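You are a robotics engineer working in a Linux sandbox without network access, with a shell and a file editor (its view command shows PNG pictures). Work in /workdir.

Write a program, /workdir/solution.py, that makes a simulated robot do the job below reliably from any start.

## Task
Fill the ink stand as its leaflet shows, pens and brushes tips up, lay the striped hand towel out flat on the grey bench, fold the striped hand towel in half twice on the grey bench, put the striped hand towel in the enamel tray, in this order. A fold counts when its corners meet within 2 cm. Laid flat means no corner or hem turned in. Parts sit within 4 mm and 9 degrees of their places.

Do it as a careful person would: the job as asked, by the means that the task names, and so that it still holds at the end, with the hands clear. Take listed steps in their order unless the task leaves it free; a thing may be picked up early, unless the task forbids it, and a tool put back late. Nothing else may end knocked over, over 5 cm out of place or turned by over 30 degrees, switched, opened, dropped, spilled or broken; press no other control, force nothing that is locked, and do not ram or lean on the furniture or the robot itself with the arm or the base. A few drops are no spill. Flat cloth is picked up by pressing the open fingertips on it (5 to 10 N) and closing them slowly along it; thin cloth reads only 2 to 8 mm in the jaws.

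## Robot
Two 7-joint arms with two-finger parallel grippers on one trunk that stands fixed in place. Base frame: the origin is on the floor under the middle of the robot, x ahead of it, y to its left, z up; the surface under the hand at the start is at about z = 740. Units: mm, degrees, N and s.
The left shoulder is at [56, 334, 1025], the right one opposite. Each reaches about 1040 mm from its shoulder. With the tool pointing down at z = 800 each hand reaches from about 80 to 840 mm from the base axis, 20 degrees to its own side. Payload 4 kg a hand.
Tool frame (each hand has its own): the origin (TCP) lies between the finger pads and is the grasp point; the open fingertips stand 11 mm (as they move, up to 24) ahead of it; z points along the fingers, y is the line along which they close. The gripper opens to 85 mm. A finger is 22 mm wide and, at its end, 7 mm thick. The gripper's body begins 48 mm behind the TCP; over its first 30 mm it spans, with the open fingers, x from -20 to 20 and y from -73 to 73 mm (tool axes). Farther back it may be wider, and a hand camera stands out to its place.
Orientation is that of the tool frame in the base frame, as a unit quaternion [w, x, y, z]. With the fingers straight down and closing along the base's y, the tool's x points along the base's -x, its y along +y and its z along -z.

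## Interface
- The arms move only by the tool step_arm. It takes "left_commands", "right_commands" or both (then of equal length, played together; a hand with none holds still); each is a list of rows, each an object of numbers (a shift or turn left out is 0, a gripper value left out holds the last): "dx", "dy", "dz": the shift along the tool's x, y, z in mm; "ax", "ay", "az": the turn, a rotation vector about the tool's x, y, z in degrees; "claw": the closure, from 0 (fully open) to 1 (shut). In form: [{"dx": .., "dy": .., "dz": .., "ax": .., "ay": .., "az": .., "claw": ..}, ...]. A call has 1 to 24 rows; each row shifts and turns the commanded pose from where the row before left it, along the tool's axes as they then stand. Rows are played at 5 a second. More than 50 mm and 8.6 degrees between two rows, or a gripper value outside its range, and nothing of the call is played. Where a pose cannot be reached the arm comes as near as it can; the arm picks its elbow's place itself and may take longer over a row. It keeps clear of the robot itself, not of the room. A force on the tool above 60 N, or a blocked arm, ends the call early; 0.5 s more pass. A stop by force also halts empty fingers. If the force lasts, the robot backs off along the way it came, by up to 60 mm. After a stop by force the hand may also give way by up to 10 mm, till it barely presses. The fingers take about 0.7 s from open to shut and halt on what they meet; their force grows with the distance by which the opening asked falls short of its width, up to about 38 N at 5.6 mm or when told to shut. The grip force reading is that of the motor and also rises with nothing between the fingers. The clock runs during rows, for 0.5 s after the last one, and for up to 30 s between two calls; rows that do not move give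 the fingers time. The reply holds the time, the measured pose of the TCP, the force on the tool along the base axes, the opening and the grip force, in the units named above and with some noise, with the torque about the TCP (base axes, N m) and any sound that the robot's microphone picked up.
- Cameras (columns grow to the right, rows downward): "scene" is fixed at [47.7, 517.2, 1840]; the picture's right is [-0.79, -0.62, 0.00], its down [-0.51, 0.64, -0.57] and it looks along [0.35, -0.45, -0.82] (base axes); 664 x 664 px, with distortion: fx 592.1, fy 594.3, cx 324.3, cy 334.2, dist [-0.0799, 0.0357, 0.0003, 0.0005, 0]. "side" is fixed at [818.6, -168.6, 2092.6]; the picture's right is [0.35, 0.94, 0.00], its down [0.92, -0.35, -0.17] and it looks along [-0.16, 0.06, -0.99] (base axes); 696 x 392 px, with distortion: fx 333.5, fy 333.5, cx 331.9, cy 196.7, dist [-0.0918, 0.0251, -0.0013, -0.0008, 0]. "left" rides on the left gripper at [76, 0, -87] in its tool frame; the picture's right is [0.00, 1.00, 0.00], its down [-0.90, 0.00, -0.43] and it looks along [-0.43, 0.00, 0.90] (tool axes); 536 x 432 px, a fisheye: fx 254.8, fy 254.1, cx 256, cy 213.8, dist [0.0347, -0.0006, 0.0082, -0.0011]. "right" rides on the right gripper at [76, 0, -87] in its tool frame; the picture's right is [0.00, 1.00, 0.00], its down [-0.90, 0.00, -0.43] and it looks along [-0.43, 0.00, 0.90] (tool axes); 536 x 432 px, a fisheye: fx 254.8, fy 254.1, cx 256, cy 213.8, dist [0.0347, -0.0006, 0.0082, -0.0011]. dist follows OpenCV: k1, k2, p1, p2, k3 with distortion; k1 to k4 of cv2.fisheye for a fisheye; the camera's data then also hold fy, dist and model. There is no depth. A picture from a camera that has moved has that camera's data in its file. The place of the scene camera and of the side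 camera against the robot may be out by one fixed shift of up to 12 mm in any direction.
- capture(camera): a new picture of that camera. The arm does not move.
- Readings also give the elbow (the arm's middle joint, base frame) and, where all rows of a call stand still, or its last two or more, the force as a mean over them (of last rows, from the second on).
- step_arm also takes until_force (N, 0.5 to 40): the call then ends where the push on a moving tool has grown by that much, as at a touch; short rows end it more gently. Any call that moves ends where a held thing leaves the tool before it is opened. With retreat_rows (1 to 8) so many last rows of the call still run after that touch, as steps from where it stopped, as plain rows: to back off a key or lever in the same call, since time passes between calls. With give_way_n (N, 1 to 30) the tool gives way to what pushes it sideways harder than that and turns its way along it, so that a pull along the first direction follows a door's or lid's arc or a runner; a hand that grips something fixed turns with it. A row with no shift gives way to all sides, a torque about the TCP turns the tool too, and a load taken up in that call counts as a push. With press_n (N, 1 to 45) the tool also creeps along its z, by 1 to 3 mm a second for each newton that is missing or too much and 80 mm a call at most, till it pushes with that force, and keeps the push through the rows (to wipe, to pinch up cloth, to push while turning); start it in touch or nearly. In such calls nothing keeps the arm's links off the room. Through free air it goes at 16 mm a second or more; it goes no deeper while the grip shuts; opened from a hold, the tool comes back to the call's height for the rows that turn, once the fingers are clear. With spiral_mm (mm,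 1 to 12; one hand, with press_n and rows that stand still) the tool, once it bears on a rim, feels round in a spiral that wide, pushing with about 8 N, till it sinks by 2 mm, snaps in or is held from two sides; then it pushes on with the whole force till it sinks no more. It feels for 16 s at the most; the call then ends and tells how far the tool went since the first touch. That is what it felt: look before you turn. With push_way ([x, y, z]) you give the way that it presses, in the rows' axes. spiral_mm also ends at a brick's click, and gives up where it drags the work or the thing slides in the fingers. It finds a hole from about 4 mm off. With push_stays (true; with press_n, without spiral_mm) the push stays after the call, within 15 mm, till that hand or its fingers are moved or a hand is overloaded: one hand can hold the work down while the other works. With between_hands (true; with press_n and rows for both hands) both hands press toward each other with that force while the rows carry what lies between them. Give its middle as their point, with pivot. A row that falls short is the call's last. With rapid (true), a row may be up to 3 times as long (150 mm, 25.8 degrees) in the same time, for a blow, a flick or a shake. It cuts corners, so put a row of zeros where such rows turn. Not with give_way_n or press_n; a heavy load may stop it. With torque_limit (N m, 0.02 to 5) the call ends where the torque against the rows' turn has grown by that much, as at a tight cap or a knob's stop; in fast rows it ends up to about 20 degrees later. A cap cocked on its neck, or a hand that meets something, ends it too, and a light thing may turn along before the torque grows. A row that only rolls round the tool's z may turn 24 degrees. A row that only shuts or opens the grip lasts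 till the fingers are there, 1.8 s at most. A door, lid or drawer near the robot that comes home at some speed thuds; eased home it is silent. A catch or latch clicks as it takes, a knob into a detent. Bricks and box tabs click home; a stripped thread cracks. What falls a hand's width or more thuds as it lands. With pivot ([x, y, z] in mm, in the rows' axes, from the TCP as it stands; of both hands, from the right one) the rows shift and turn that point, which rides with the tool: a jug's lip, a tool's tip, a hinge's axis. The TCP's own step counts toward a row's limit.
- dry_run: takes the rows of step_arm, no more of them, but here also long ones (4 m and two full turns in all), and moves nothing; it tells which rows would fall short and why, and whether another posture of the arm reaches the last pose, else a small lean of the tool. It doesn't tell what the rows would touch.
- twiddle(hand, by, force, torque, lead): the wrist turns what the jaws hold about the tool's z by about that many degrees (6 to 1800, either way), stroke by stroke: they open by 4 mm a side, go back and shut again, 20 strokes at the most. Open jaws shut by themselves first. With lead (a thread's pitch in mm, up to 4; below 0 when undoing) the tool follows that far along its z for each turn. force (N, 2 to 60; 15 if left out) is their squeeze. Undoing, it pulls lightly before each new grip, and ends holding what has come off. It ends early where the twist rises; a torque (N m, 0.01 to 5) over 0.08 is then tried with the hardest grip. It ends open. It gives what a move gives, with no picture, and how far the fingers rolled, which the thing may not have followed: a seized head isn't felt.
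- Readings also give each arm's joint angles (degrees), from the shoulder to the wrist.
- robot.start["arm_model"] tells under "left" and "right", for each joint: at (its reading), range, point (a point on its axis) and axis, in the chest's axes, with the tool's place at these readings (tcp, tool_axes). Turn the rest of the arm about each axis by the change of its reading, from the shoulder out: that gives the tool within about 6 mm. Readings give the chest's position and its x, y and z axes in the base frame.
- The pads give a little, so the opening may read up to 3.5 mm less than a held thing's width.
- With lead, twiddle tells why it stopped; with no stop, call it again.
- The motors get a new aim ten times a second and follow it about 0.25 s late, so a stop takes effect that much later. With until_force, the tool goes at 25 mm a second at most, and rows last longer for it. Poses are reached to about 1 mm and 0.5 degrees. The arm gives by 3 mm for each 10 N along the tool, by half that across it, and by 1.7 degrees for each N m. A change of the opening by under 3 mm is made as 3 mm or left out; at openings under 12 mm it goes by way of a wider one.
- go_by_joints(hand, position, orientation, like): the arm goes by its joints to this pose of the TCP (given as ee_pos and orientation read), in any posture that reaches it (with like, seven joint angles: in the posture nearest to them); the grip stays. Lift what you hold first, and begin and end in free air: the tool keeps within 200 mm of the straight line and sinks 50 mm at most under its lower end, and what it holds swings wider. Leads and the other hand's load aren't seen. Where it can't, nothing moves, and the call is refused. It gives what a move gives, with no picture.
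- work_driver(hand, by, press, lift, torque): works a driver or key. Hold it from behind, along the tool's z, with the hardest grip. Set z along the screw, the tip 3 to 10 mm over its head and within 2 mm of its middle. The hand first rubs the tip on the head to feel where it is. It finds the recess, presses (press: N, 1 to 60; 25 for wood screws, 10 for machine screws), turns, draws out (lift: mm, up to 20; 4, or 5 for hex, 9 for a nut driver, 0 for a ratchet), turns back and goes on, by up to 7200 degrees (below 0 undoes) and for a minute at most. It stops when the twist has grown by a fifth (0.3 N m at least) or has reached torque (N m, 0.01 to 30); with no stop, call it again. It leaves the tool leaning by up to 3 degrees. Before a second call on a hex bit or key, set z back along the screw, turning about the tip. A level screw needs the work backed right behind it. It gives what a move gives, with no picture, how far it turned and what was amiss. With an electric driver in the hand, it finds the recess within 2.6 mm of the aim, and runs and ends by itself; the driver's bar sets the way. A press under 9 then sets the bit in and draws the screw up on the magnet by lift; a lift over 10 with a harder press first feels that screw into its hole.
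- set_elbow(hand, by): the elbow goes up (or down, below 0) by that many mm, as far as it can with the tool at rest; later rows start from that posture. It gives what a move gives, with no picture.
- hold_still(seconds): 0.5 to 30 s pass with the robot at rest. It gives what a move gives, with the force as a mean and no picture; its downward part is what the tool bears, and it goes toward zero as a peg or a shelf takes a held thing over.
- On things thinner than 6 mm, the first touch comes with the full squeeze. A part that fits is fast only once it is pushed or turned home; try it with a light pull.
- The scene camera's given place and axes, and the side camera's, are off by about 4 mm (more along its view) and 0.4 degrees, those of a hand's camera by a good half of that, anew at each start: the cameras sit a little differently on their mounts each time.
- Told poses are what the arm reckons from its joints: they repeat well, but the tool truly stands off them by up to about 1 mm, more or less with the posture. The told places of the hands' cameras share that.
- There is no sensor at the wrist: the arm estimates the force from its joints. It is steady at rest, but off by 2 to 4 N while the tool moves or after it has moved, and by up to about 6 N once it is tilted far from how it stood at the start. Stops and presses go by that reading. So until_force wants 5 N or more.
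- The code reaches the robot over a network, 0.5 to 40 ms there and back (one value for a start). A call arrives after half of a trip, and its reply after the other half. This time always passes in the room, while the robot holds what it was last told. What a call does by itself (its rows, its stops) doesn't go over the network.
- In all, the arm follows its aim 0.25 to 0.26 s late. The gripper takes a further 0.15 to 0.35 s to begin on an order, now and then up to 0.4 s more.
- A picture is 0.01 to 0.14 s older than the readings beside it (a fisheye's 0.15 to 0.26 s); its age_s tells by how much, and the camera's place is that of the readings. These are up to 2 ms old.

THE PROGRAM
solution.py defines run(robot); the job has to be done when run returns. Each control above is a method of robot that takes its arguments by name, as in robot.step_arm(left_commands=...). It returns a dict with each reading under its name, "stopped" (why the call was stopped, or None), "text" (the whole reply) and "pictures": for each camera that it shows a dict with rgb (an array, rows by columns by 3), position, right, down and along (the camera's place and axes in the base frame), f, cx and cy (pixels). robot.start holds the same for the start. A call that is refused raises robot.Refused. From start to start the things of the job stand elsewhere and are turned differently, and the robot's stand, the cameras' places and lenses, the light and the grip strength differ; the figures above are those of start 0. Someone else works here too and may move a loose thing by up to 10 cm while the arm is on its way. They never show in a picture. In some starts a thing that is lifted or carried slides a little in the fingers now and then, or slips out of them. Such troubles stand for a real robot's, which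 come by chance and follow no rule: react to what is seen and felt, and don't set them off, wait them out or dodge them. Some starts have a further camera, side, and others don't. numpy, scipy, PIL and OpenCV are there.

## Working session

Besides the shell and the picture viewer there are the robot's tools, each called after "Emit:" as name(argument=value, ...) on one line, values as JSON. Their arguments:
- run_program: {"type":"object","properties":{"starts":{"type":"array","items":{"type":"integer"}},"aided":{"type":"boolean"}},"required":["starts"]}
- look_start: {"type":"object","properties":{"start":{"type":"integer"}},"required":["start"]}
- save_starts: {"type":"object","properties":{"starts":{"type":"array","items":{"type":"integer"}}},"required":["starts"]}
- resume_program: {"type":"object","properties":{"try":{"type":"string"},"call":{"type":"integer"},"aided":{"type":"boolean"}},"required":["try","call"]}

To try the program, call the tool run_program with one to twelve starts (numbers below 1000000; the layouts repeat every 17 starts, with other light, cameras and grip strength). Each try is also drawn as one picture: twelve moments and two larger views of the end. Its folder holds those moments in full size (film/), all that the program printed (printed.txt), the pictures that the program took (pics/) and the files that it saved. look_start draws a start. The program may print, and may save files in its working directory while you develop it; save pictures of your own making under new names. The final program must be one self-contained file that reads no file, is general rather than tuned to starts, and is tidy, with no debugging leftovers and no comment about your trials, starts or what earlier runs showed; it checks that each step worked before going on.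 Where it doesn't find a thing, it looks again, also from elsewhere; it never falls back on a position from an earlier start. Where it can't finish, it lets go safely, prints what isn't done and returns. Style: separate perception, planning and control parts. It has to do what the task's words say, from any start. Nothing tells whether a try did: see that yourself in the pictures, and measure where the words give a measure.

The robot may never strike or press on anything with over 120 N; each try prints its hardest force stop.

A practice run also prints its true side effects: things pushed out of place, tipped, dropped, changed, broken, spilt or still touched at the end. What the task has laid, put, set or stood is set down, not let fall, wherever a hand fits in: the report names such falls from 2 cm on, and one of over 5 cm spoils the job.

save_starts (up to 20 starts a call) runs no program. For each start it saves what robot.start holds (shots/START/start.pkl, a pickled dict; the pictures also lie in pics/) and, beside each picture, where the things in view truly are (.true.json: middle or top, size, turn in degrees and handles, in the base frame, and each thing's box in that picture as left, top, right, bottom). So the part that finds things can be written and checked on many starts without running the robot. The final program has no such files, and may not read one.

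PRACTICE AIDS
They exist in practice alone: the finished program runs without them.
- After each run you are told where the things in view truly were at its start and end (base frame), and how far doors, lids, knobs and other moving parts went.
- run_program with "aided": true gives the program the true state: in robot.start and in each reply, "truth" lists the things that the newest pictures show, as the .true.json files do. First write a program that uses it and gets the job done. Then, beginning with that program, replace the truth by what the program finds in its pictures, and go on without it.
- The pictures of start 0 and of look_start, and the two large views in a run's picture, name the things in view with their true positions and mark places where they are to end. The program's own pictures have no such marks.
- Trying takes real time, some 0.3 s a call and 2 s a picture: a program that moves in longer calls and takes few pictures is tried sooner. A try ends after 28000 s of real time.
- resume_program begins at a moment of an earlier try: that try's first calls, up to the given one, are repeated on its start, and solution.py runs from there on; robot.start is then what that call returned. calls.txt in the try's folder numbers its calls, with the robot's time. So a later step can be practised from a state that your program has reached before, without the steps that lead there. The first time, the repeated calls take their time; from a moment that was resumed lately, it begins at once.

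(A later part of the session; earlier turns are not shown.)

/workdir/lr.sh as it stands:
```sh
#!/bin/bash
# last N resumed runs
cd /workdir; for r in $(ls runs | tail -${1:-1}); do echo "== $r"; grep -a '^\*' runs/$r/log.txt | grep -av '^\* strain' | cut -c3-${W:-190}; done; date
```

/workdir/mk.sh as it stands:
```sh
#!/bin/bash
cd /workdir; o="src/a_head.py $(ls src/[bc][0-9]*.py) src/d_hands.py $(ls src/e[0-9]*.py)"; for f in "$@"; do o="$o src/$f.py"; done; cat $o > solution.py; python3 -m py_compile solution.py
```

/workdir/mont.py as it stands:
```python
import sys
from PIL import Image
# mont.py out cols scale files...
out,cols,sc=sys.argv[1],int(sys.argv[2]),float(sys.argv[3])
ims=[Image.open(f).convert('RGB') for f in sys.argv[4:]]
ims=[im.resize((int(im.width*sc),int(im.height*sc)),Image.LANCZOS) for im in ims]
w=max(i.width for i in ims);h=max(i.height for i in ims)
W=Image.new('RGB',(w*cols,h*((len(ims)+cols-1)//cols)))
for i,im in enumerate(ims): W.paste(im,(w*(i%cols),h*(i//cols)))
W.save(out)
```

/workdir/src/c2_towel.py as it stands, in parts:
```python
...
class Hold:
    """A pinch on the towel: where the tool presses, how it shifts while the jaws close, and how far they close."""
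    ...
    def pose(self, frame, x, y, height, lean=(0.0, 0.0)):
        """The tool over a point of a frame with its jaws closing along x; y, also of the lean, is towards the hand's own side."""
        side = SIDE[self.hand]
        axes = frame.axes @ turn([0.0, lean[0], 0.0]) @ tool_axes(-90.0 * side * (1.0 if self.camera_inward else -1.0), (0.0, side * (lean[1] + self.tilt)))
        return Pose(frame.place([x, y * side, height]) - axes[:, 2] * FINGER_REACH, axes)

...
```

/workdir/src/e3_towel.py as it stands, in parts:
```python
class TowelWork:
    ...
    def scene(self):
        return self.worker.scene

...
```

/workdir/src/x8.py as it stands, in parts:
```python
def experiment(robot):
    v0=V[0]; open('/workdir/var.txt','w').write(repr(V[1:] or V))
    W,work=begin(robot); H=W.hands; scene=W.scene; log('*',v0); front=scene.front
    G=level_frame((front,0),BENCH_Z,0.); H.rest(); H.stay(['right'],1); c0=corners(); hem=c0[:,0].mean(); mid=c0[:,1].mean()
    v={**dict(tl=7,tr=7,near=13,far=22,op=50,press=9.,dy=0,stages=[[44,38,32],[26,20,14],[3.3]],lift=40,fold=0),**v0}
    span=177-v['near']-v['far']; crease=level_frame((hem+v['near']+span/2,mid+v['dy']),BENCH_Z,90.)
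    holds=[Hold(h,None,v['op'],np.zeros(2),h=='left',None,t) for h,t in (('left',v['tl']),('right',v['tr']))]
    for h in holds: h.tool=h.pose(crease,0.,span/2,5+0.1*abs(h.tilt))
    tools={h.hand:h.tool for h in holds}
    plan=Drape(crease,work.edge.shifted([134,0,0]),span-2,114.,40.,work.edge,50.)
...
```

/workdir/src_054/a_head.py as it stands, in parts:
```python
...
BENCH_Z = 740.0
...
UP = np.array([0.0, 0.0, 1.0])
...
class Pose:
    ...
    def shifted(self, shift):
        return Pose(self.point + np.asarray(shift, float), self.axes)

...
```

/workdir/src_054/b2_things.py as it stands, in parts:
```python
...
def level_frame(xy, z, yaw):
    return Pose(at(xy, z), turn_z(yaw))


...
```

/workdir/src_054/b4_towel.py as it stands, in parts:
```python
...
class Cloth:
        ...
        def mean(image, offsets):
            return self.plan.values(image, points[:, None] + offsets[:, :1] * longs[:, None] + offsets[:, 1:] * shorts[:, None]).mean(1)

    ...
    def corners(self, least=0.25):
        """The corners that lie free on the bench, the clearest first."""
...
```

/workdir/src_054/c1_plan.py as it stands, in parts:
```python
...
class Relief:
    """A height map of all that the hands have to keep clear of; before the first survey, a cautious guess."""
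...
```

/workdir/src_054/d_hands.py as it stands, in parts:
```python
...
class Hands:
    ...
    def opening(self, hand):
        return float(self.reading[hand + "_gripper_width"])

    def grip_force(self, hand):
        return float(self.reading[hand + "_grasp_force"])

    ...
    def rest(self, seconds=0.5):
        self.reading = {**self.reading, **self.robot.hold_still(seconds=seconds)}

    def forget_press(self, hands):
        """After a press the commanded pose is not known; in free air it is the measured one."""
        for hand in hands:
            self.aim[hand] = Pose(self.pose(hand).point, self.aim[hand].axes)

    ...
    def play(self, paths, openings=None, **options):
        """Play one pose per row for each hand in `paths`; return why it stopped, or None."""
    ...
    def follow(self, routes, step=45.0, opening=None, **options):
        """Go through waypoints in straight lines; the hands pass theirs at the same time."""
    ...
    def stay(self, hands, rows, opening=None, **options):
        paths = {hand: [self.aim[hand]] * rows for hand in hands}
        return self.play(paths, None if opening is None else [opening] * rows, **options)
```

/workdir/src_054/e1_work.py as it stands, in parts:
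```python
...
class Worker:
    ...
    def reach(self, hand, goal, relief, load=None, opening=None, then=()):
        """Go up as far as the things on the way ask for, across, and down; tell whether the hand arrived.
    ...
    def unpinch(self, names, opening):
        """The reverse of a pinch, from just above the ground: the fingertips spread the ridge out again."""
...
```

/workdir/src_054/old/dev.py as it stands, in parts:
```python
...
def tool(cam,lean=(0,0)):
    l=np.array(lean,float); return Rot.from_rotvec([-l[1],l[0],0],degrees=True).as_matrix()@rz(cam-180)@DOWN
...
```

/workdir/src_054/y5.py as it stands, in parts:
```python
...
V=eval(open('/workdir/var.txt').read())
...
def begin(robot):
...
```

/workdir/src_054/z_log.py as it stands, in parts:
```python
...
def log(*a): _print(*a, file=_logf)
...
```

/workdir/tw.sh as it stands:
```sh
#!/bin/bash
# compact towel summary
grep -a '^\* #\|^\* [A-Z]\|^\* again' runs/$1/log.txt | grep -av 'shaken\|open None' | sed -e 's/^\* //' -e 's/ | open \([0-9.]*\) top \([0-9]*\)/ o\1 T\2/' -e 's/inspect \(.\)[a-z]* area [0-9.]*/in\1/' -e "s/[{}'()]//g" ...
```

Emit:
resume_program(try="049_start59", call=362, aided=true)

```text
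start 59: the program ran to its end; ended at 723 s after 46 calls; force stops 0; side effects: none; picture: runs/056_start59/film.png
truly, at the start (base frame, mm): ink stand middle [688.0, -97.0, 753.0], turned -109.0 degrees; black ink bottle middle [626.0, 167.0, 776.0], turned 43.0 degrees; red ink bottle middle [747.0, 168.0, 767.0], turned 107.0 degrees; blue ink bottle middle [570.0, 14.0, 767.0], turned -106.0 degrees; rinsing pot middle [509.0, 58.0, 766.0], turned -49.0 degrees; green dip pen middle [450.0, 214.0, 764.0], turned 0.0 degrees; orange dip pen middle [364.0, 214.0, 764.0], turned 0.0 degrees; purple ink brush middle [493.0, 214.0, 764.0], turned 0.0 degrees; yellow ink brush middle [407.0, 214.0, 764.0], turned 0.0 degrees; striped hand towel middle [506.0, -53.0, 758.0], its own corners [[443.0, -141.0, 742.0], [441.0, 3.0, 741.0], [492.0, -75.0, 795.0], [589.0, -147.0, 741.0]], 29% lying open; grey bench top [686.0, -116.0, 740.0], turned -90.0 degrees; towel tray top [464.0, -421.0, 744.0], turned -87.0 degrees; pen board middle [496.0, 214.0, 749.0], turned -90.0 degrees; ink stand leaflet middle [891.0, -104.0, 873.0], turned -93.0 degrees; enamel tray middle [464.0, -421.0, 752.0], turned -87.0 degrees
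truly, at the end (base frame, mm): ink stand middle [688.0, -99.0, 753.0], turned -110.0 degrees; black ink bottle middle [700.0, -15.0, 773.0], turned -20.0 degrees; red ink bottle middle [681.0, -65.0, 773.0], turned -20.0 degrees; blue ink bottle middle [664.0, -116.0, 773.0], turned 160.0 degrees; rinsing pot middle [644.0, -169.0, 772.0], turned -113.0 degrees; green dip pen middle [745.0, -31.0, 821.0], turned 99.0 degrees; orange dip pen middle [727.0, -81.0, 821.0], turned 130.0 degrees; purple ink brush middle [709.0, -132.0, 821.0], turned 70.0 degrees; yellow ink brush middle [690.0, -184.0, 821.0], turned 102.0 degrees; striped hand towel middle [488.0, -415.0, 752.0], its own corners [[449.0, -331.0, 771.0], [437.0, -332.0, 760.0], [428.0, -338.0, 757.0], [443.0, -335.0, 758.0]], 26% lying open; grey bench top [686.0, -116.0, 740.0], turned -90.0 degrees; towel tray top [464.0, -421.0, 744.0], turned -87.0 degrees; enamel tray middle [464.0, -421.0, 752.0], turned -87.0 degrees; pen board middle [496.0, 214.0, 749.0], turned -90.0 degrees
```

```bash
cd /workdir; W=220 ./lr.sh 1; r=runs/$(ls runs | tail -1); python3 mont.py v/a.jpg 4 0.9 $r/d2.jpg $r/d4.jpg $r/d6.jpg $r/tray.jpg
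```

```text
== 056_start59
{'fold': 1, 'tray': 1, 'op': 56, 'near': 16, 'far': 9, 'stages': [[50, 44, 38, 32, 26, 20, 14], 'up', [0, 0]]}
down dy [-1  0  0  0] dx [0 0 0 0] gather 03: 1 12: 0 w 57.2 56.0 g 3 1 z 22.7 top 8.0 cz [5 3 2 5]
close 14 dy [-24 -20  17  31] dx [-1  1  3  0] gather 03: 55 12: 37 w 13.7 13.1 g 0 0 z 27.3 top 22.0 cz [4 3 1 4]
up5 dy [-21 -17  17  31] dx [0 2 3 0] gather 03: 52 12: 34 w 13.7 12.7 g 0 0 z 27.8 top 22.0 cz [4 3 2 4]
close 0 dy [-24 -19  20  37] dx [ 0  2  0 -3] gather 03: 61 12: 39 w 5.5 5.1 g 7 4 z 27.9 top 23.0 cz [4 3 1 5]
up12 dy [-21 -17  22  39] dx [-2  0 -3 -6] gather 03: 60 12: 39 w 5.1 4.8 g 5 4 z 37.7 top 33.0 cz [4 3 1 5]
hangs dy [-39 -34 223 223] dx [-72 -70 -81 -97] gather 03: 262 12: 257 w 4.8 2.5 g 4 32 z 176.5 top 171.0 cz [44 43 41 69]
hangs w2.5 tip [ -45 -179  156] [-46 -15  44] [-48 -12  43] [-60 -12  41] [-73  -7  69] meet [37 12  3 31 14 36] top 171 0.09
laid w2.5 tip [ 135 -180   16] [ 29 -13   1] [ 25 -13   3] [ 22 -10   4] [43 -5  9] meet [18  4  4 22  8 20] top 30 0.25
end w22.4 tip [ 162 -180   91] [ 28 -14   1] [ 24 -13   3] [ 21 -11   4] [41 -5  8] meet [17  3  4 21  8 19] top 18 0.27
#21 t680 fold seen area 0.27 [385.8 -94.7] 1.2 186.0 137.8 94.6 meet [17  3  4 21  8 19] y [-14 -13 -11  -5] x [28 24 21 41] | open 0.27 top 18 z [1 3 4 8]
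measures True
spine [ 117.3 -171.2    0. ] -88.8308607339859 tray [ 169.8 -420.8   25. ] 2.7263109683990474
#30 t700 took {'right': (6.5, None)} r->c3:169 | open 0.22 top 43 z [1 3 4 8]
held True
pinched w6.5 tip [-41 252  14] [-115  406    1] [-119  406    3] [-122  407    4] [-104  408    8] meet [12  3  4 17  7 15] top 43 0.22
drag2 w6.5 tip [-11 135  66] [-70 270   1] [-74 271   3] [-78 270   4] [-61 272   8] meet [11  4  4 17  8 14] top 90 0.19
drag4 w6.5 tip [ 29 -25  57] [-30 144   1] [-40 132   2] [-48 126  14] [-33 128  17] meet [23 15 15 15 28 17] top 80 0.21
drag6 w6.5 tip [ 40 -72  18] [-11  92  32] [-25  89  22] [-34  82  18] [-19  83  20] meet [17 12 16 15 28  8] top 45 0.22
let go w80.4 tip [ 40 -72  42] [-12  91  31] [-24  90  20] [-34  85  17] [-19  87  18] meet [14 11 16 15 26  7] top 31 0.26
in tray True
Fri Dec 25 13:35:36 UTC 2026
```

View /workdir/v/a.jpg

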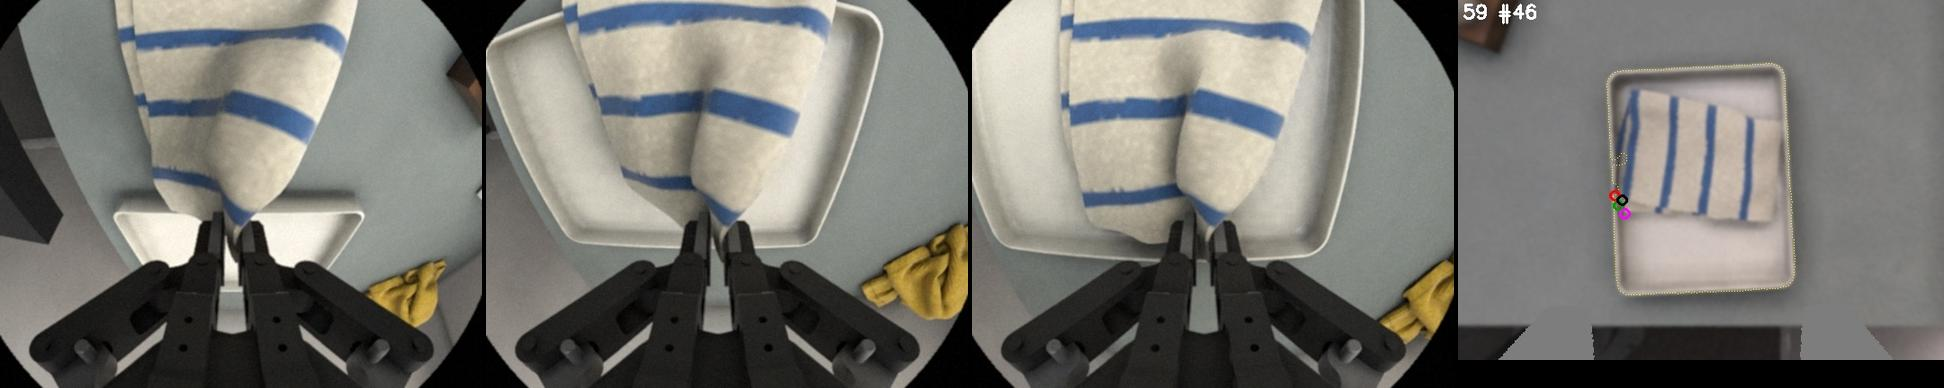

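```bash
cd /workdir; for r in 050 051 052 053 054; do grep -a '^\*' runs/${r}_start59/log.txt | grep -av '^\* strain' | cut -c3-135 | grep -av '^hangs\|^laid'; done; sed -n '/#1[0-2] /p' runs/056_start59/log.txt | cut -c1-200; grep -a "^ *1[0-3]" runs/056_start59/calls.txt | cut -c1-250 | head
```

```text
{}
down dy [-1  0  0  0] dx [0 0 0 0] gather 03: 1 12: 0 w 50.7 50.4 g 2 1 z 24.2 top 8.0 cz [5 3 2 5]
close 32 dy [-11 -10   8   9] dx [-2 -1  2  2] gather 03: 20 12: 18 w 31.9 31.2 g 2 1 z 26.6 top 18.0 cz [5 3 2 4]
close 14 dy [-21 -20  17  18] dx [-3 -3  1  1] gather 03: 39 12: 37 w 14.1 14.1 g 2 3 z 27.5 top 21.0 cz [4 2 2 4]
close 3.3 dy [-17 -16  12  15] dx [-1  0  4  4] gather 03: 32 12: 28 w 12.7 5.5 g 0 8 z 27.2 top 21.0 cz [4 2 2 4]
up12 dy [-18 -16  16  19] dx [-3 -2 -1 -1] gather 03: 37 12: 32 w 3.6 5.5 g 1 7 z 33.2 top 26.0 cz [4 3 2 4]
up dy [-36 -35  31  34] dx [-1  0  3  2] gather 03: 70 12: 66 w 3.6 5.5 g 0 8 z 73.0 top 64.0 cz [4 2 2 5]
{'fold': 1, 'stages': [[44, 38, 32, 26, 20, 14, 3.3]]}
down dy [-3 -2  0  1] dx [-1 -1  0  0] gather 03: 4 12: 2 w 50.7 50.4 g 2 1 z 23.9 top 9.0 cz [5 3 2 5]
close 3.3 dy [-21 -18  16  17] dx [-4 -2  3  3] gather 03: 38 12: 34 w 5.5 5.5 g 8 10 z 27.4 top 21.0 cz [4 3 2 4]
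up12 dy [-19 -15  17  18] dx [-3 -1 -2 -1] gather 03: 37 12: 32 w 5.1 5.5 g 8 10 z 33.2 top 26.0 cz [4 3 2 4]
end w22.4 tip [ 162 -175   92] [ 29 -21   1] [ 24 -20   2] [ 21 -22   5] [ 26 -24   9] meet [9 4 5 6 9 8] top 13 0.28
{'fold': 1, 'op': 76, 'near': 15, 'stages': [[70, 63, 56, 49, 42, 35, 28, 21, 14], [0, 0, 0], [0, 0, 0, 0, 0, 0, 0, 0, 0, 0]]}
down dy [-1  0  0  0] dx [0 0 0 1] gather 03: 1 12: 0 w 78.1 76.8 g 4 2 z 17.2 top 9.0 cz [4 3 2 5]
close 14 dy [-34 -34  27  29] dx [-3 -2  4  3] gather 03: 63 12: 61 w 14.1 13.1 g 2 1 z 27.7 top 34.0 cz [4 2 2 4]
close 0 dy [-36 -36  27  33] dx [-2 -1  6  4] gather 03: 69 12: 63 w 4.0 4.0 g 33 33 z 27.6 top 34.0 cz [4 3 2 5]
close 0 dy [-36 -36  27  33] dx [-2 -1  6  4] gather 03: 69 12: 63 w 4.0 4.0 g 33 33 z 27.6 top 34.0 cz [4 3 2 5]
up12 dy [-34 -34  26  33] dx [-1 -1  3  0] gather 03: 67 12: 60 w 4.0 4.0 g 33 33 z 34.4 top 41.0 cz [4 3 2 6]
end w22.0 tip [ 162 -174   91] [ 47 -18   1] [ 45 -20   2] [ 21 -28   3] [ 40 -23   9] meet [11 25  3 20 27  9] top 18 0.27
{'fold': 1, 'op': 52, 'near': 17, 'stages': [[46, 40, 33, 26, 19, 12, 0, 0]]}
down dy [-2 -1  0  0] dx [0 0 0 1] gather 03: 2 12: 1 w 53.2 52.8 g 2 2 z 23.3 top 8.0 cz [5 3 2 5]
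close 0 dy [-36 -24  15  18] dx [-10  -5   3   2] gather 03: 54 12: 39 w 4.8 4.0 g 8 33 z 27.6 top 23.0 cz [4 6 2 4]
up12 dy [-39 -23  16  19] dx [-16  -6   0   0] gather 03: 58 12: 39 w 2.5 4.0 g 33 33 z 32.3 top 28.0 cz [ 5 10  2  4]
end w22.0 tip [ 161 -172   92] [ 30 -24   1] [ -14 -131  -36] [ -41 -144  -14] [ 31 -22   7] meet [  6  37 121 143 140 125] top 26 0.
{'fold': 1, 'op': 60, 'near': 17, 'stages': [[54, 47, 40, 33, 26, 19, 12, 0, 0]]}
down dy [-1 -1 -1  0] dx [0 0 1 1] gather 03: 1 12: 0 w 61.6 60.8 g 3 2 z 21.8 top 8.0 cz [5 3 2 5]
close 0 dy [-34 -32  24  30] dx [-3 -1  3  2] gather 03: 64 12: 56 w 4.4 4.0 g 32 7 z 27.7 top 28.0 cz [4 3 1 4]
up12 dy [-34 -28  25  33] dx [-3  2 -2 -5] gather 03: 67 12: 53 w 4.4 4.0 g 33 6 z 33.5 top 33.0 cz [4 3 2 5]
end w21.7 tip [ 162 -173   91] [ 43 -21   1] [ 26 -27   1] [ 24 -17   3] [ 43 -11   8] meet [12 10 18 20 19 24] top 26 0.27
  #10 t651 L 1 [ 333.5 -105.3  767.8] w13.7 g0 F [ 1.2 -1.7  2.3]  
  #10 t651 R 1 [ 489.8 -105.5  766.2] w12.7 g0 F [-0.3 -0.7  1.3]  
  #11 t657 L 2 [ 333.4 -105.2  767.9] w5.5 g7 F [ 1.1 -1.8  2.3]  
  #11 t657 R 2 [ 489.5 -105.4  766. ] w5.1 g4 F [-1.5  0.6  1.2]  
  #12 t658 L 1 [ 333.2 -104.8  777.7] w5.1 g5 F [-0.2  0.9 -2.9]  
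  #12 t658 R 1 [ 488.9 -105.8  777.6] w4.8 g4 F [-1.5  0.1 -0.8]  
10 22.5 s step_arm
11 23.5 s hold_still
12 23.5 s capture
13 27.1 s step_arm
100 170.0 s step_arm
101 171.0 s hold_still
102 171.1 s capture
103 173.2 s step_arm
104 175.4 s step_arm
105 176.9 s step_arm
```

```bash
cd /workdir; cat > src/x9.py <<'EOF'
LIMIT=400
def experiment(robot):
    v0=V[0]; open('/workdir/var.txt','w').write(repr(V[1:] or V))
    W,work=begin(robot); H=W.hands; scene=W.scene; front=scene.front
    H.rest(); H.stay(['right'],1); first=True
    for v1 in v0:
        v={**dict(tl=7,tr=7,near=13,far=9,op=48,press=9.,dy=0,last=3.3,step=6.1),**v1}; c0=corners(); mid=c0[:,1].mean()
        a,b=(c0[0]+c0[1])/2,(c0[2]+c0[3])/2; hem=np.interp(mid+v['dy'],[b[1],a[1]],[b[0],a[0]])
        span=177-v['near']-v['far']; crease=level_frame((hem+v['near']+span/2,mid+v['dy']),BENCH_Z,90.)
        holds=[Hold(h,None,v['op'],np.zeros(2),h=='left',None,t) for h,t in (('left',v['tl']),('right',v['tr']))]
        for h in holds: h.tool=h.pose(crease,0.,span/2,5+0.1*abs(h.tilt))
        tools={h.hand:h.tool for h in holds}
        if first:
            for h in holds[::-1]: W.reach(h.hand,h.tool.shifted(UP*30),Relief(scene),opening=v['op'],then=[h.tool])
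        else: H.follow({h:[t.shifted(UP*25)] for h,t in tools.items()},opening=v['op'])
        first=False; out=[]
        def say(w):
            d=corners()-c0; out.append('%s %s o%.0f i%.0f w%.1f/%.1f g%.0f'%(w,d[:,1].round().astype(int),abs(d[0,1]-d[3,1]),abs(d[1,1]-d[2,1]),H.opening('left'),H.opening('right'),H.grip_force('left')))
        H.follow({h:[t] for h,t in tools.items()},until_force=10.); H.stay(tools,4,press_n=v['press'])
        part=list(np.linspace(v['op'],14,int((v['op']-14)/v['step'])+2)[1:])
        H.play({h:[H.aim[h]]*len(part) for h in tools},part,press_n=v['press']); say('14')
        H.play({h:[H.aim[h]] for h in tools},[v['last']],press_n=v.get('press2',v['press']))
        H.follow({h:[H.aim[h].shifted(UP*12)] for h in tools}); H.forget_press(tools); say('up12')
        H.follow({h:[H.aim[h].shifted(UP*25)] for h in tools}); say('up37')
        log('*',v1,'hemx',(c0[:,0]-hem).round().astype(int),'\n*     ',' | '.join(out))
        if v1 is v0[-1]: break
        H.follow({h:[H.aim[h].shifted(-UP*27)] for h in tools}); W.unpinch(list(tools),v['op']+4)
EOF
echo "[[dict(near=7,dy=-78),dict(near=10,dy=78),dict(near=7,dy=26,press=15.,last=0),dict(near=17,dy=-26,press=15.,last=0),dict(near=4,dy=-52,last=0),dict(near=25,dy=52,last=0,tl=0)]]" > var.txt; ./mk.sh z_log y5 x9
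```

```text
(no output)
```

Emit:
resume_program(try="049_start59", call=362, aided=true)

```text
start 59: the program ran to its end; ended at 754 s after 70 calls; force stops 0; side effects: studio towel is still touched; picture: runs/057_start59/film.png
truly, at the start (base frame, mm): ink stand middle [688.0, -97.0, 753.0], turned -109.0 degrees; black ink bottle middle [626.0, 167.0, 776.0], turned 43.0 degrees; red ink bottle middle [747.0, 168.0, 767.0], turned 107.0 degrees; blue ink bottle middle [570.0, 14.0, 767.0], turned -106.0 degrees; rinsing pot middle [509.0, 58.0, 766.0], turned -49.0 degrees; green dip pen middle [450.0, 214.0, 764.0], turned 0.0 degrees; orange dip pen middle [364.0, 214.0, 764.0], turned 0.0 degrees; purple ink brush middle [493.0, 214.0, 764.0], turned 0.0 degrees; yellow ink brush middle [407.0, 214.0, 764.0], turned 0.0 degrees; striped hand towel middle [506.0, -53.0, 758.0], its own corners [[443.0, -141.0, 742.0], [441.0, 3.0, 741.0], [492.0, -75.0, 795.0], [589.0, -147.0, 741.0]], 29% lying open; grey bench top [686.0, -116.0, 740.0], turned -90.0 degrees; towel tray top [464.0, -421.0, 744.0], turned -87.0 degrees; pen board middle [496.0, 214.0, 749.0], turned -90.0 degrees; ink stand leaflet middle [891.0, -104.0, 873.0], turned -93.0 degrees; enamel tray middle [464.0, -421.0, 752.0], turned -87.0 degrees
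truly, at the end (base frame, mm): ink stand middle [688.0, -99.0, 753.0], turned -110.0 degrees; black ink bottle middle [700.0, -15.0, 773.0], turned -20.0 degrees; red ink bottle middle [681.0, -65.0, 773.0], turned -20.0 degrees; blue ink bottle middle [664.0, -116.0, 773.0], turned 160.0 degrees; rinsing pot middle [644.0, -169.0, 772.0], turned -113.0 degrees; green dip pen middle [745.0, -31.0, 821.0], turned 99.0 degrees; orange dip pen middle [727.0, -81.0, 821.0], turned 130.0 degrees; purple ink brush middle [709.0, -132.0, 821.0], turned 70.0 degrees; yellow ink brush middle [690.0, -184.0, 821.0], turned 102.0 degrees; striped hand towel middle [387.0, -124.0, 749.0], its own corners [[294.0, -60.0, 755.0], [301.0, -73.0, 741.0], [312.0, -243.0, 741.0], [306.0, -229.0, 746.0]], 42% lying open; towel tray top [464.0, -421.0, 744.0], turned -87.0 degrees; pen board middle [496.0, 214.0, 749.0], turned -90.0 degrees; enamel tray middle [464.0, -421.0, 752.0], turned -87.0 degrees; ink stand leaflet middle [891.0, -104.0, 873.0], turned -93.0 degrees
```

```bash
cd /workdir; W=220 ./lr.sh 1 | sed 's/  */ /g'
```

```text
== 057_start59
{'near': 7, 'dy': -78} hemx [ 3 -1 -2 1] 
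 14 [-19 -18 16 16] o35 i34 w14.1/13.7 g2 | up12 [-18 -17 8 18] o36 i25 w3.2/4.4 g2 | up37 [-22 -21 -5 30] o52 i16 w3.2/4.4 g2
{'near': 10, 'dy': 78} hemx [ 0 -4 13 4] 
 14 [-19 -20 16 16] o35 i36 w14.1/13.7 g2 | up12 [-10 -3 19 17] o27 i22 w13.1/4.8 g0 | up37 [-24 -18 19 18] o42 i37 w3.6/4.8 g4
{'near': 7, 'dy': 26, 'press': 15.0, 'last': 0} hemx [-4 0 7 0] 
 14 [-20 -20 14 13] o33 i34 w14.4/13.7 g5 | up12 [-18 -17 15 13] o31 i32 w6.1/2.5 g7 | up37 [-27 -26 19 18] o45 i45 w6.1/2.5 g7
{'near': 17, 'dy': -26, 'press': 15.0, 'last': 0} hemx [-4 -3 4 0] 
 14 [-20 -20 17 13] o33 i37 w13.7/13.1 g4 | up12 [-22 -22 13 11] o33 i35 w3.2/4.4 g7 | up37 [-28 -28 18 15] o43 i46 w3.2/4.4 g7
{'near': 4, 'dy': -52, 'last': 0} hemx [-9 -8 6 0] 
 14 [-11 -11 12 13] o24 i23 w14.4/13.7 g3 | up12 [-15 -15 25 27] o42 i40 w3.2/2.9 g33 | up37 [-18 -19 34 32] o50 i53 w3.2/2.9 g32
{'near': 25, 'dy': 52, 'last': 0, 'tl': 0} hemx [-2 -1 8 2] 
 14 [-22 -18 -5 -3] o19 i13 w14.1/13.7 g3 | up12 [-28 -18 -6 -3] o25 i12 w4.4/0.0 g33 | up37 [-36 -51 -1 2] o38 i50 w4.0/0.0 g33
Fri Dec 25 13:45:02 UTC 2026
```

```bash
cd /workdir; for s in 56 57; do echo == $s; W=135 ./tw.sh 049_start$s | sed -n '/STAND DONE/,$p' | cut -d' ' -f2- ; done
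```

```text
== 56
DONE t487
t506 inr S0.56 h8 f38 c3:3 S0.56 h0 f24 c0:4 o0.28 T69 z [2 1 68 1]
t521 took right: 1.7, 38.0, -1.0 r->c3:32
t541 inl C0.84 h0 f78 c1:2 C0.50 h13 f78 X o0.43 T76 z [1 1 1 33]
t557 took left: 2.9, 78.0, 1.0 l->c1:21
t564 stretched 389
t584 inl C0.99 h0 f78 c2:1 S0.98 h8 f78 c0:1 C0.66 h0 f76 X o0.54 T48 z [1 4 1 4]
t602 took left: 2.4, 78.0, -1.0 l->c2:19
t608 stretched 316
t618 trail l True [140, 141, 143]
t619 trail r True [145, 145, 144]
t624 released x [161 162 -13 3] o0.77 T19 z [1 8 -10 13]
t635 inr C0.98 h3 f78 c1:4 S0.97 h0 f78 c0:3 o0.66 T8 z [1 8 -93 -86]
t659 took left: 2.4, 78.0, -1.0, right: 2.4, 78.0, -1.0 l->c1:18 r->c0:20
t665 stretched 334
t675 trail l True [139, 139, 140]
t676 trail r True [141, 142, 141]
t682 released x [-16 -17 160 150] o0.67 T7 z [-97 -94 1 1]
t692 inr C0.99 h5 f78 c2:2 S0.88 h11 f78 c3:2 o0.66 T7 z [-97 -94 1 1]
t710 took right: 2.4, 78.0, 1.0 r->c2:22
t736 inl S0.98 h0 f78 X o0.5 T78 z [1 1 48 1]
t752 took left: 6.0, 78.0, -1.0 l->c0:14
t759 stretched 381
t779 inl S0.98 h0 f78 c3:2 C0.84 h3 f78 c1:2 o0.51 T49 z [1 11 24 1]
t792 took left: 1.9 l->c3:16
t798 stretched 326
t809 trail l True [171, 169, 164]
t810 trail r True [159, 165, -285]
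t815 released x [196 181 -6 -1] o0.8 T12 z [12 1 -65 -43]
t826 inr C0.93 h3 f78 c1:2 S0.82 h8 f78 c0:6 o0.8 T12 z [12 1 -65 -43]
t826 open [254.4 -116.7] -2.4 ++ +- 0.4 diag -16
t840 inr C0.94 h0 f78 c1:3 S0.87 h7 f78 c0:5 S0.86 h5 f78 c3:3 C0.58 h3 f78 c2:13 o0.8 T12 z [12 1 -65 -43]
t840 open [257.3 -179.2] -3.1 1.8 diag -16
t856 inr C0.94 h5 f78 c1:3 S0.89 h8 f78 c0:6 S0.83 h8 f78 c3:4 C0.60 h3 f78 c2:12 o0.8 T12 z [12 1 -65 -43]
t856 open [256.3 -115.8] -3.1 ++ +- 0.5 diag -16
t873 inr C0.95 h0 f78 c1:3 S0.89 h7 f78 c0:6 S0.88 h5 f78 c3:3 C0.62 h8 f78 c2:13 o0.8 T12 z [12 1 -65 -43]
t873 open [257.4 -181.8] -3.1 1.7 diag -16
t888 took right: 2.4, 78.0, 1.0 r->c0:98
t916 inl o0.3 T78 z [7 18 1 1]
t932 took left: 2.9 l->c2:16
t939 stretched 332
t949 trail l False [4, 7, 32]
t966 inl S0.98 h0 f78 c3:2 o0.53 T48 z [23 3 3 4]
t981 inr S0.97 h3 f78 c3:4 o0.45 T37 z [20 3 1 3]
t998 took right: 2.4, 78.0, 1.0 r->c3:19
LIMIT
== 57
DONE t568
t587 inr S0.83 h10 f50 c0:14 o0.24 T56 z [1 1 1 3]
t612 took right: 3.2, 50.0, 1.0 r->c0:15
t633 inl S0.98 h13 f78 X o0.35 T85 z [71 1 2 6]
t645 took left: 2.4 l->c2:40
t652 stretched 368
t673 inl C0.92 h8 f78 c2:7 C0.86 h5 f78 c1:5 S0.77 h0 f78 c3:5 S0.76 h40 f78 c3:16 o0.56 T57 z [46 1 6 6]
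t690 took left: 2.4, 78.0, 1.0 l->c1:17
t696 stretched 319
t706 trail l True [161, 155, 152]
t707 trail r True [110, 140, 148]
t712 released x [-45 10 187 118] o0.77 T29 z [1 -61 5 1]
t731 inr C0.95 h2 f78 c2:3 S0.51 h5 f52 X o0.77 T29 z [1 -61 5 1]
t731 open [247.4 -85.2] -2.9 3.3 diag 70
t743 slid diag 49 x [18 61 313 238] o0.97 T12 z [7 1 4 1]
t756 inr S0.94 h8 f78 c0:4 C0.88 h3 f78 c1:3 o0.97 T12 z [7 1 4 1]
t756 open [361.1 -86.8] -7.4 -+ -- 1.7 diag 49
t772 swept o0.97 T12 z [7 1 4 1]
t781 inr C0.95 h3 f78 c2:2 C0.81 h3 f78 c1:3 S0.50 h13 f78 c0:4 o0.97 T12 z [7 1 4 1]
t781 open [362.2 -84.1] -6.7 ++ -+ -- 1.3 diag 49
t800 swept o0.98 T10 z [6 1 4 1]
t811 inr C0.94 h3 f78 c2:1 C0.91 h0 f78 c1:3 S0.87 h8 f78 c0:3 o0.98 T10 z [6 1 4 1]
t811 open [370.1 -91.1] -4.8 ++ -+ -- -1.1 diag 32
t824 slid diag 45 x [34 64 318 258] o0.98 T10 z [6 1 3 1]
t832 inr C0.97 h0 f78 c2:1 S0.89 h5 f78 c0:4 C0.89 h0 f78 c1:3 o0.98 T10 z [6 1 3 1]
t832 open [371.5 -91.4] -4.7 ++ -+ -- 1.1 diag 45
t854 took left: 2.4, 78.0, 1.0, right: 2.0, 78.0, 1.0 l->c1:18 r->c0:6
t860 stretched 340
t869 trail l True [162, 163, 165]
t870 trail r True [161, 166, 164]
t875 released x [0 -2 182 175] o0.78 T10 z [-55 -66 4 1]
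t887 inr C0.67 h0 f78 c2:0 o0.78 T10 z [-55 -66 4 1]
t887 open [257.3 -72.3] 2.1 0.7 diag 39
t899 slid diag 44 x [33 60 313 259] o0.99 T11 z [1 1 3 1]
t914 inr S0.91 h5 f78 c0:2 C0.87 h2 f78 c1:3 C0.63 h11 f78 c2:1 o0.99 T11 z [1 1 3 1]
t914 open [368.7 -83. ] -4.1 ++ -+ -- -0.4 diag 44
t929 swept o1.0 T9 z [1 1 3 1]
t939 inr C0.94 h2 f78 c2:2 C0.87 h3 f78 c1:4 S0.86 h10 f78 c0:2 o1.0 T9 z [1 1 3 1]
t939 open [375. -85.5] -2.7 ++ -+ -- 0.1 diag 40
t966 took left: 2.4, 78.0, -1.0, right: 2.0, 78.0, -1.0 l->c2:20 r->c3:34
t972 stretched 294
t981 trail l True [142, 145, 146]
t982 trail r True [145, 143, 142]
t988 released x [152 159 -5 -24] o0.66 T15 z [15 3 -95 -81]
t999 inr C0.93 h0 f78 c1:3 o0.65 T15 z [15 3 -95 -82]
LIMIT
```

```bash
cd /workdir; r=runs/049_start56; ls $r/i*.jpg | tr '\n' ' '; echo; grep -a '^\* #' $r/log.txt | grep -a 'inspect right' | cut -c1-30 | tr '\n' ' '; echo;  r=runs/049_start57; grep -a '^\* #' $r/log.txt | grep -a 'inspect right' | cut -c1-14 | tr '\n' ' '; grep -a -A12 't826 open' runs/049_start56/log.txt | cut -c1-170
```

```text
runs/049_start56/i352.jpg runs/049_start56/i367.jpg runs/049_start56/i386.jpg runs/049_start56/i399.jpg runs/049_start56/i401.jpg runs/049_start56/i411.jpg runs/049_start56/i426.jpg runs/049_start56/i428.jpg runs/049_start56/i438.jpg runs/049_start56/i454.jpg runs/049_start56/i474.jpg runs/049_start56/i487.jpg runs/049_start56/i489.jpg runs/049_start56/i499.jpg runs/049_start56/i508.jpg runs/049_start56/i518.jpg runs/049_start56/i528.jpg runs/049_start56/i546.jpg runs/049_start56/i559.jpg runs/049_start56/i569.jpg runs/049_start56/i579.jpg 
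* #352 t506 inspect right area * #411 t635 inspect right area * #438 t692 inspect right area * #499 t826 inspect right area * #508 t840 inspect right area * #518 t856 inspect right area * #528 t873 inspect right area * #579 t981 inspect right area 
* #378 t587 in * #441 t731 in * #456 t756 in * #469 t781 in * #484 t811 in * #497 t832 in * #525 t887 in * #541 t914 in * #554 t939 in * #582 t999 in * #499 t826 open [ 254.4 -116.7] -2.4 ++ +- 0.4 diag -16 | open 0.8 top 12 z [ 12   1 -65 -43]
  #500 t829 R 6 [ 333.4 -250.1  795.5] w0.0 g31 F [-0.4 -0.3 -2.2]  
* strain right 1.66 -7.17 [ -69.96   16.63 -129.59  127.11   22.56   61.49  -70.91]
  #501 t830 R 2 [ 333.1 -249.6  860.4] w0.0 g32 F [-0.7 -0.5 -2.4]  
  #502 t834 go_by_joints right [ -70.    16.6 -129.6  127.1   22.6   61.5  -70.9] [ -66.9   17.6 -127.7  127.    23.6   62.1  -72.3] None
  #503 t836 R 1 [ 232.6 -179.8  988. ] w85.2 g0 F [ 1.8 -1.  -1.6]  
  #505 cap right inspect<find wall 1935
  #506 t839 R 2 [232.  -90.3 987.4] w85.2 g0 F [-0.9 -1.8 -1.1]  
  #508 cap right inspect<find wall 1938
* #508 t840 inspect right area 0.79 C0.94 h0 f78 c1:3 S0.87 h7 f78 c0:5 S0.86 h5 f78 c3:3 C0.58 h3 f78 c2:13 | open 0.8 top 12 z [ 12   1 -65 -43]
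* #508 t840 open [ 257.3 -179.2] -3.1  1.8 diag -16 | open 0.8 top 12 z [ 12   1 -65 -43]
* strain right 3.39 -3.38 [-25.8   31.01 -38.73 136.18  46.75  26.27 -52.36]
  #509 t845 go_by_joints right [-25.8  31.  -38.7 136.2  46.8  26.3 -52.4] [-24.7  30.4 -37.  136.1  44.7  25.5 -50. ] None
```

```bash
cd /workdir; a=runs/049_start56; b=runs/049_start57; python3 mont.py v/a.jpg 4 0.9 $a/i411.jpg $a/i438.jpg $a/i499.jpg $a/i508.jpg $b/i441.jpg $b/i456.jpg $b/i497.jpg $b/i525.jpg $b/i554.jpg $b/i582.jpg
```

```text
(no output)
```

View /workdir/v/a.jpg

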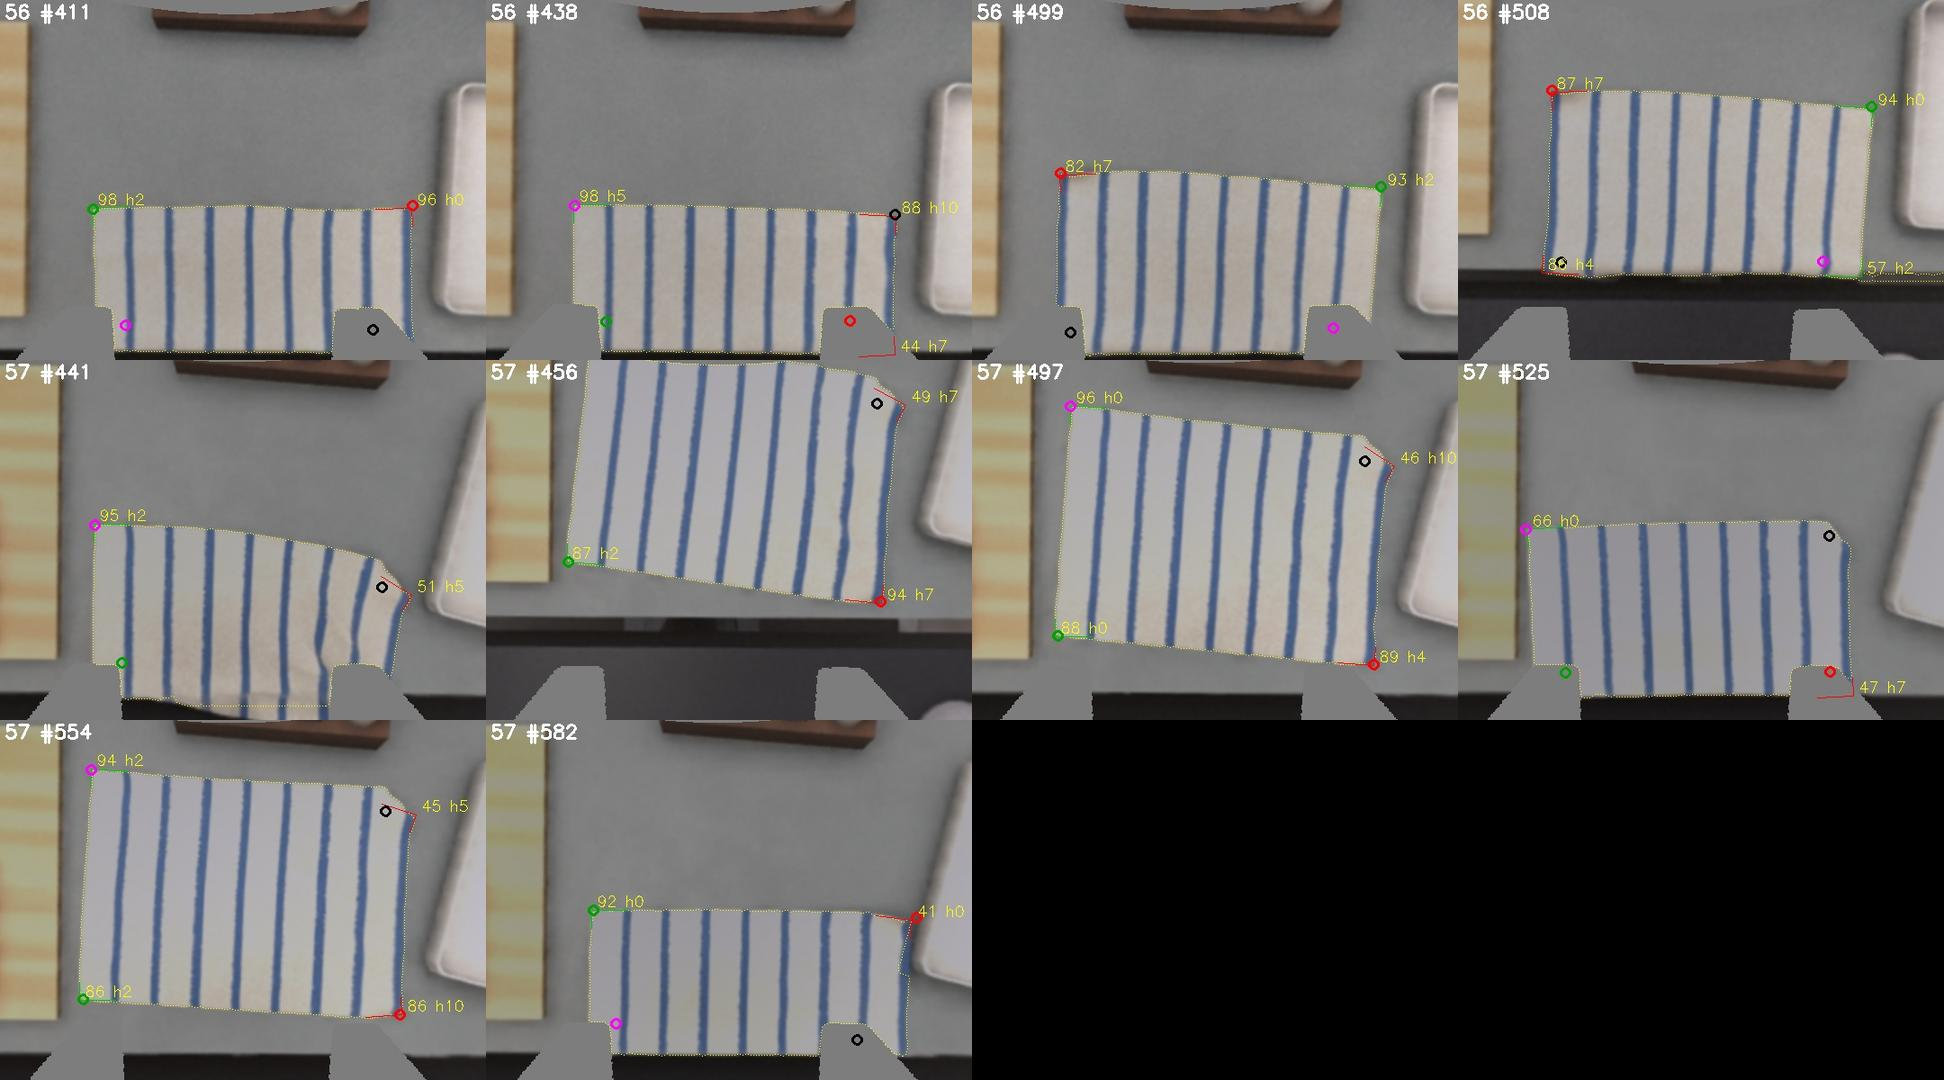

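```bash
cd /workdir; for d in runs/04[4-9]_start*; do grep -a '^\* #' $d/log.txt | grep -a ' open \[\|swept' | sed -e 's/| open.*//' -e 's/\[.*\] *[-0-9.]* //' | awk -v d=$(basename $d) '/swept/{s=1;printf "%s: %s => ", d, p;next} s{print $0;s=0} {p=$0}' ; done | sed -e 's/\* #[0-9]* //g' | cut -c1-120; for s in 54 80; do echo == $s; W=125 ./tw.sh 049_start$s | sed -n '/STAND DONE/,$p' | cut -d' ' -f2- | grep -av ' in[lr] \|trail . True'; done
```

```text
046_start24: t655 open  => t681 open 
046_start26: t499 open  => t527 open 
046_start26: t647 open  => t676 open 
049_start54: t729 open ++ -+ -- 1.2 diag 72  => t754 open ++ -+ -- -0.5 diag 62 
049_start57: t756 open -+ -- 1.7 diag 49  => t781 open ++ -+ -- 1.3 diag 49 
049_start57: t781 open ++ -+ -- 1.3 diag 49  => t811 open ++ -+ -- -1.1 diag 32 
049_start57: t914 open ++ -+ -- -0.4 diag 44  => t939 open ++ -+ -- 0.1 diag 40 
049_start60: t749 open -+ -- 1.3 diag 14  => t778 open ++ +- -+ -- 1.3 diag 15 
049_start80: t839 open ++ -+ -- 1.5 diag 95  => t865 open  -2.9 diag 37 
== 54
DONE t600
t632 took right: 2.4, 44.0, 1.0 r->c0:22
t665 took left: 2.4, 58.0, 1.0 l->c1:19
t671 stretched 324
t686 released x [-8 -4 185 151] o0.8 T11 z [-46 -64 1 4]
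t704 open [262.9 -115.7] 2.7 1.1 diag 79
t717 slid diag 72 x [27 17 273 237] o0.99 T7 z [1 1 1 3]
t729 open [346.3 -117.2] 1.4 ++ -+ -- 1.2 diag 72
t742 swept o0.98 T6 z [1 1 1 3]
t754 open [353.9 -121.6] 3.4 ++ -+ -- -0.5 diag 62
t772 took right: 2.4, 78.0, -1.0 r->c1:20
t818 took left: 3.2 l->c3:52
t825 stretched 377
t862 took left: 1.2 l->c0:27
t868 stretched 314
t883 released x [-17 -31 162 163] o0.72 T17 z [-76 -79 6 17]
t894 open [230.7 -109. ] -0.5 ++ +- 0.5 diag 7
t912 slid diag 7 x [34 11 267 276] o1.0 T16 z [7 5 4 16]
t921 open [344.8 -113.1] -3.7 +- -+ -- 0.6 diag 7
t933 slid diag 12 x [31 33 287 269] o0.98 T16 z [7 4 3 16]
t944 open [353.4 -111.7] 0.6 ++ +- -+ -- 0.3 diag 12
t944 fold plan [0.0, 0.0] 40.0 [381. -116.6] 0.0 24.1
t976 took left: 2.4, right: 2.4 l->c0:156 r->c2:151
t989 fold laid 40.0 meet [252 258 2 8 258 252] x [20 20 32 26] o0.5 T27 z [1 3 1 1]
t1000 fold seen area 0.51 [307.3 -122.1] 1.4 261.2 181.4 96.7 meet [252 257 2 7 257 252] y [3 3 -254 -249] x [20 20 32 2
t1000 fold plan [7.0, 7.0] 40.0 [332. -116.6] 0.0 23.2
LIMIT
== 80
DONE t486
t516 took right: 2.8, 36.0, -1.0 r->c3:27
t553 took left: 2.0 l->c0:15
t559 stretched 286
t569 trail l False [23, 22, 80]
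t599 took left: 1.5 l->c0:11
t605 stretched 328
t615 trail l False [20, 21, 58]
t659 took right: 1.5 r->c1:8
t691 took left: 2.5, 74.0, 1.0 l->c0:47
t698 stretched 306
t714 released x [-13 -29 187 82] o0.63 T15 z [-127 -24 6 1]
t737 took right: 2.5, 78.0, -1.0 r->c2:20
t782 took left: 2.5, 78.0, -1.0 l->c3:21
t788 stretched 333
t804 released x [169 107 -10 -19] o0.67 T15 z [1 4 -92 -78]
t816 open [289.5 -144.1] -1.3 1.5 diag 80
t830 slid diag 95 x [266 208 4 10] o0.98 T13 z [1 3 1 1]
t839 open [386.4 -148.9] -0.9 ++ -+ -- 1.5 diag 95
t852 swept o0.87 T24 z [1 2 12 1]
t865 open [428.6 -198.5] 1.4 -2.9 diag 37
t880 slid diag 79 x [242 237 55 3] o0.89 T21 z [1 2 12 1]
t890 open [410. -175.5] 11.4 ++ -+ 0.5 diag 79
t903 slid diag 115 x [251 206 55 3] o0.85 T32 z [1 1 10 1]
t916 open [414.9 -167.8] 11.7 ++ -+ -0.2 diag 115
t940 took left: 2.5, 78.0, -1.0, right: 0.0, 78.0, -1.0 l->c0:10 r->c1:77
t956 open [409. -161.] 9.0 ++ -+ 2.2 diag 100
t969 slid diag 119 x [259 197 54 14] o0.85 T35 z [1 1 5 1]
t979 open [413.1 -161.9] 8.5 ++ -+ 0.8 diag 119
t991 slid diag 121 x [258 194 54 13] o0.85 T35 z [1 1 5 1]
t1001 open [413.4 -161.4] 8.4 ++ -+ 0.9 diag 121
LIMIT
```

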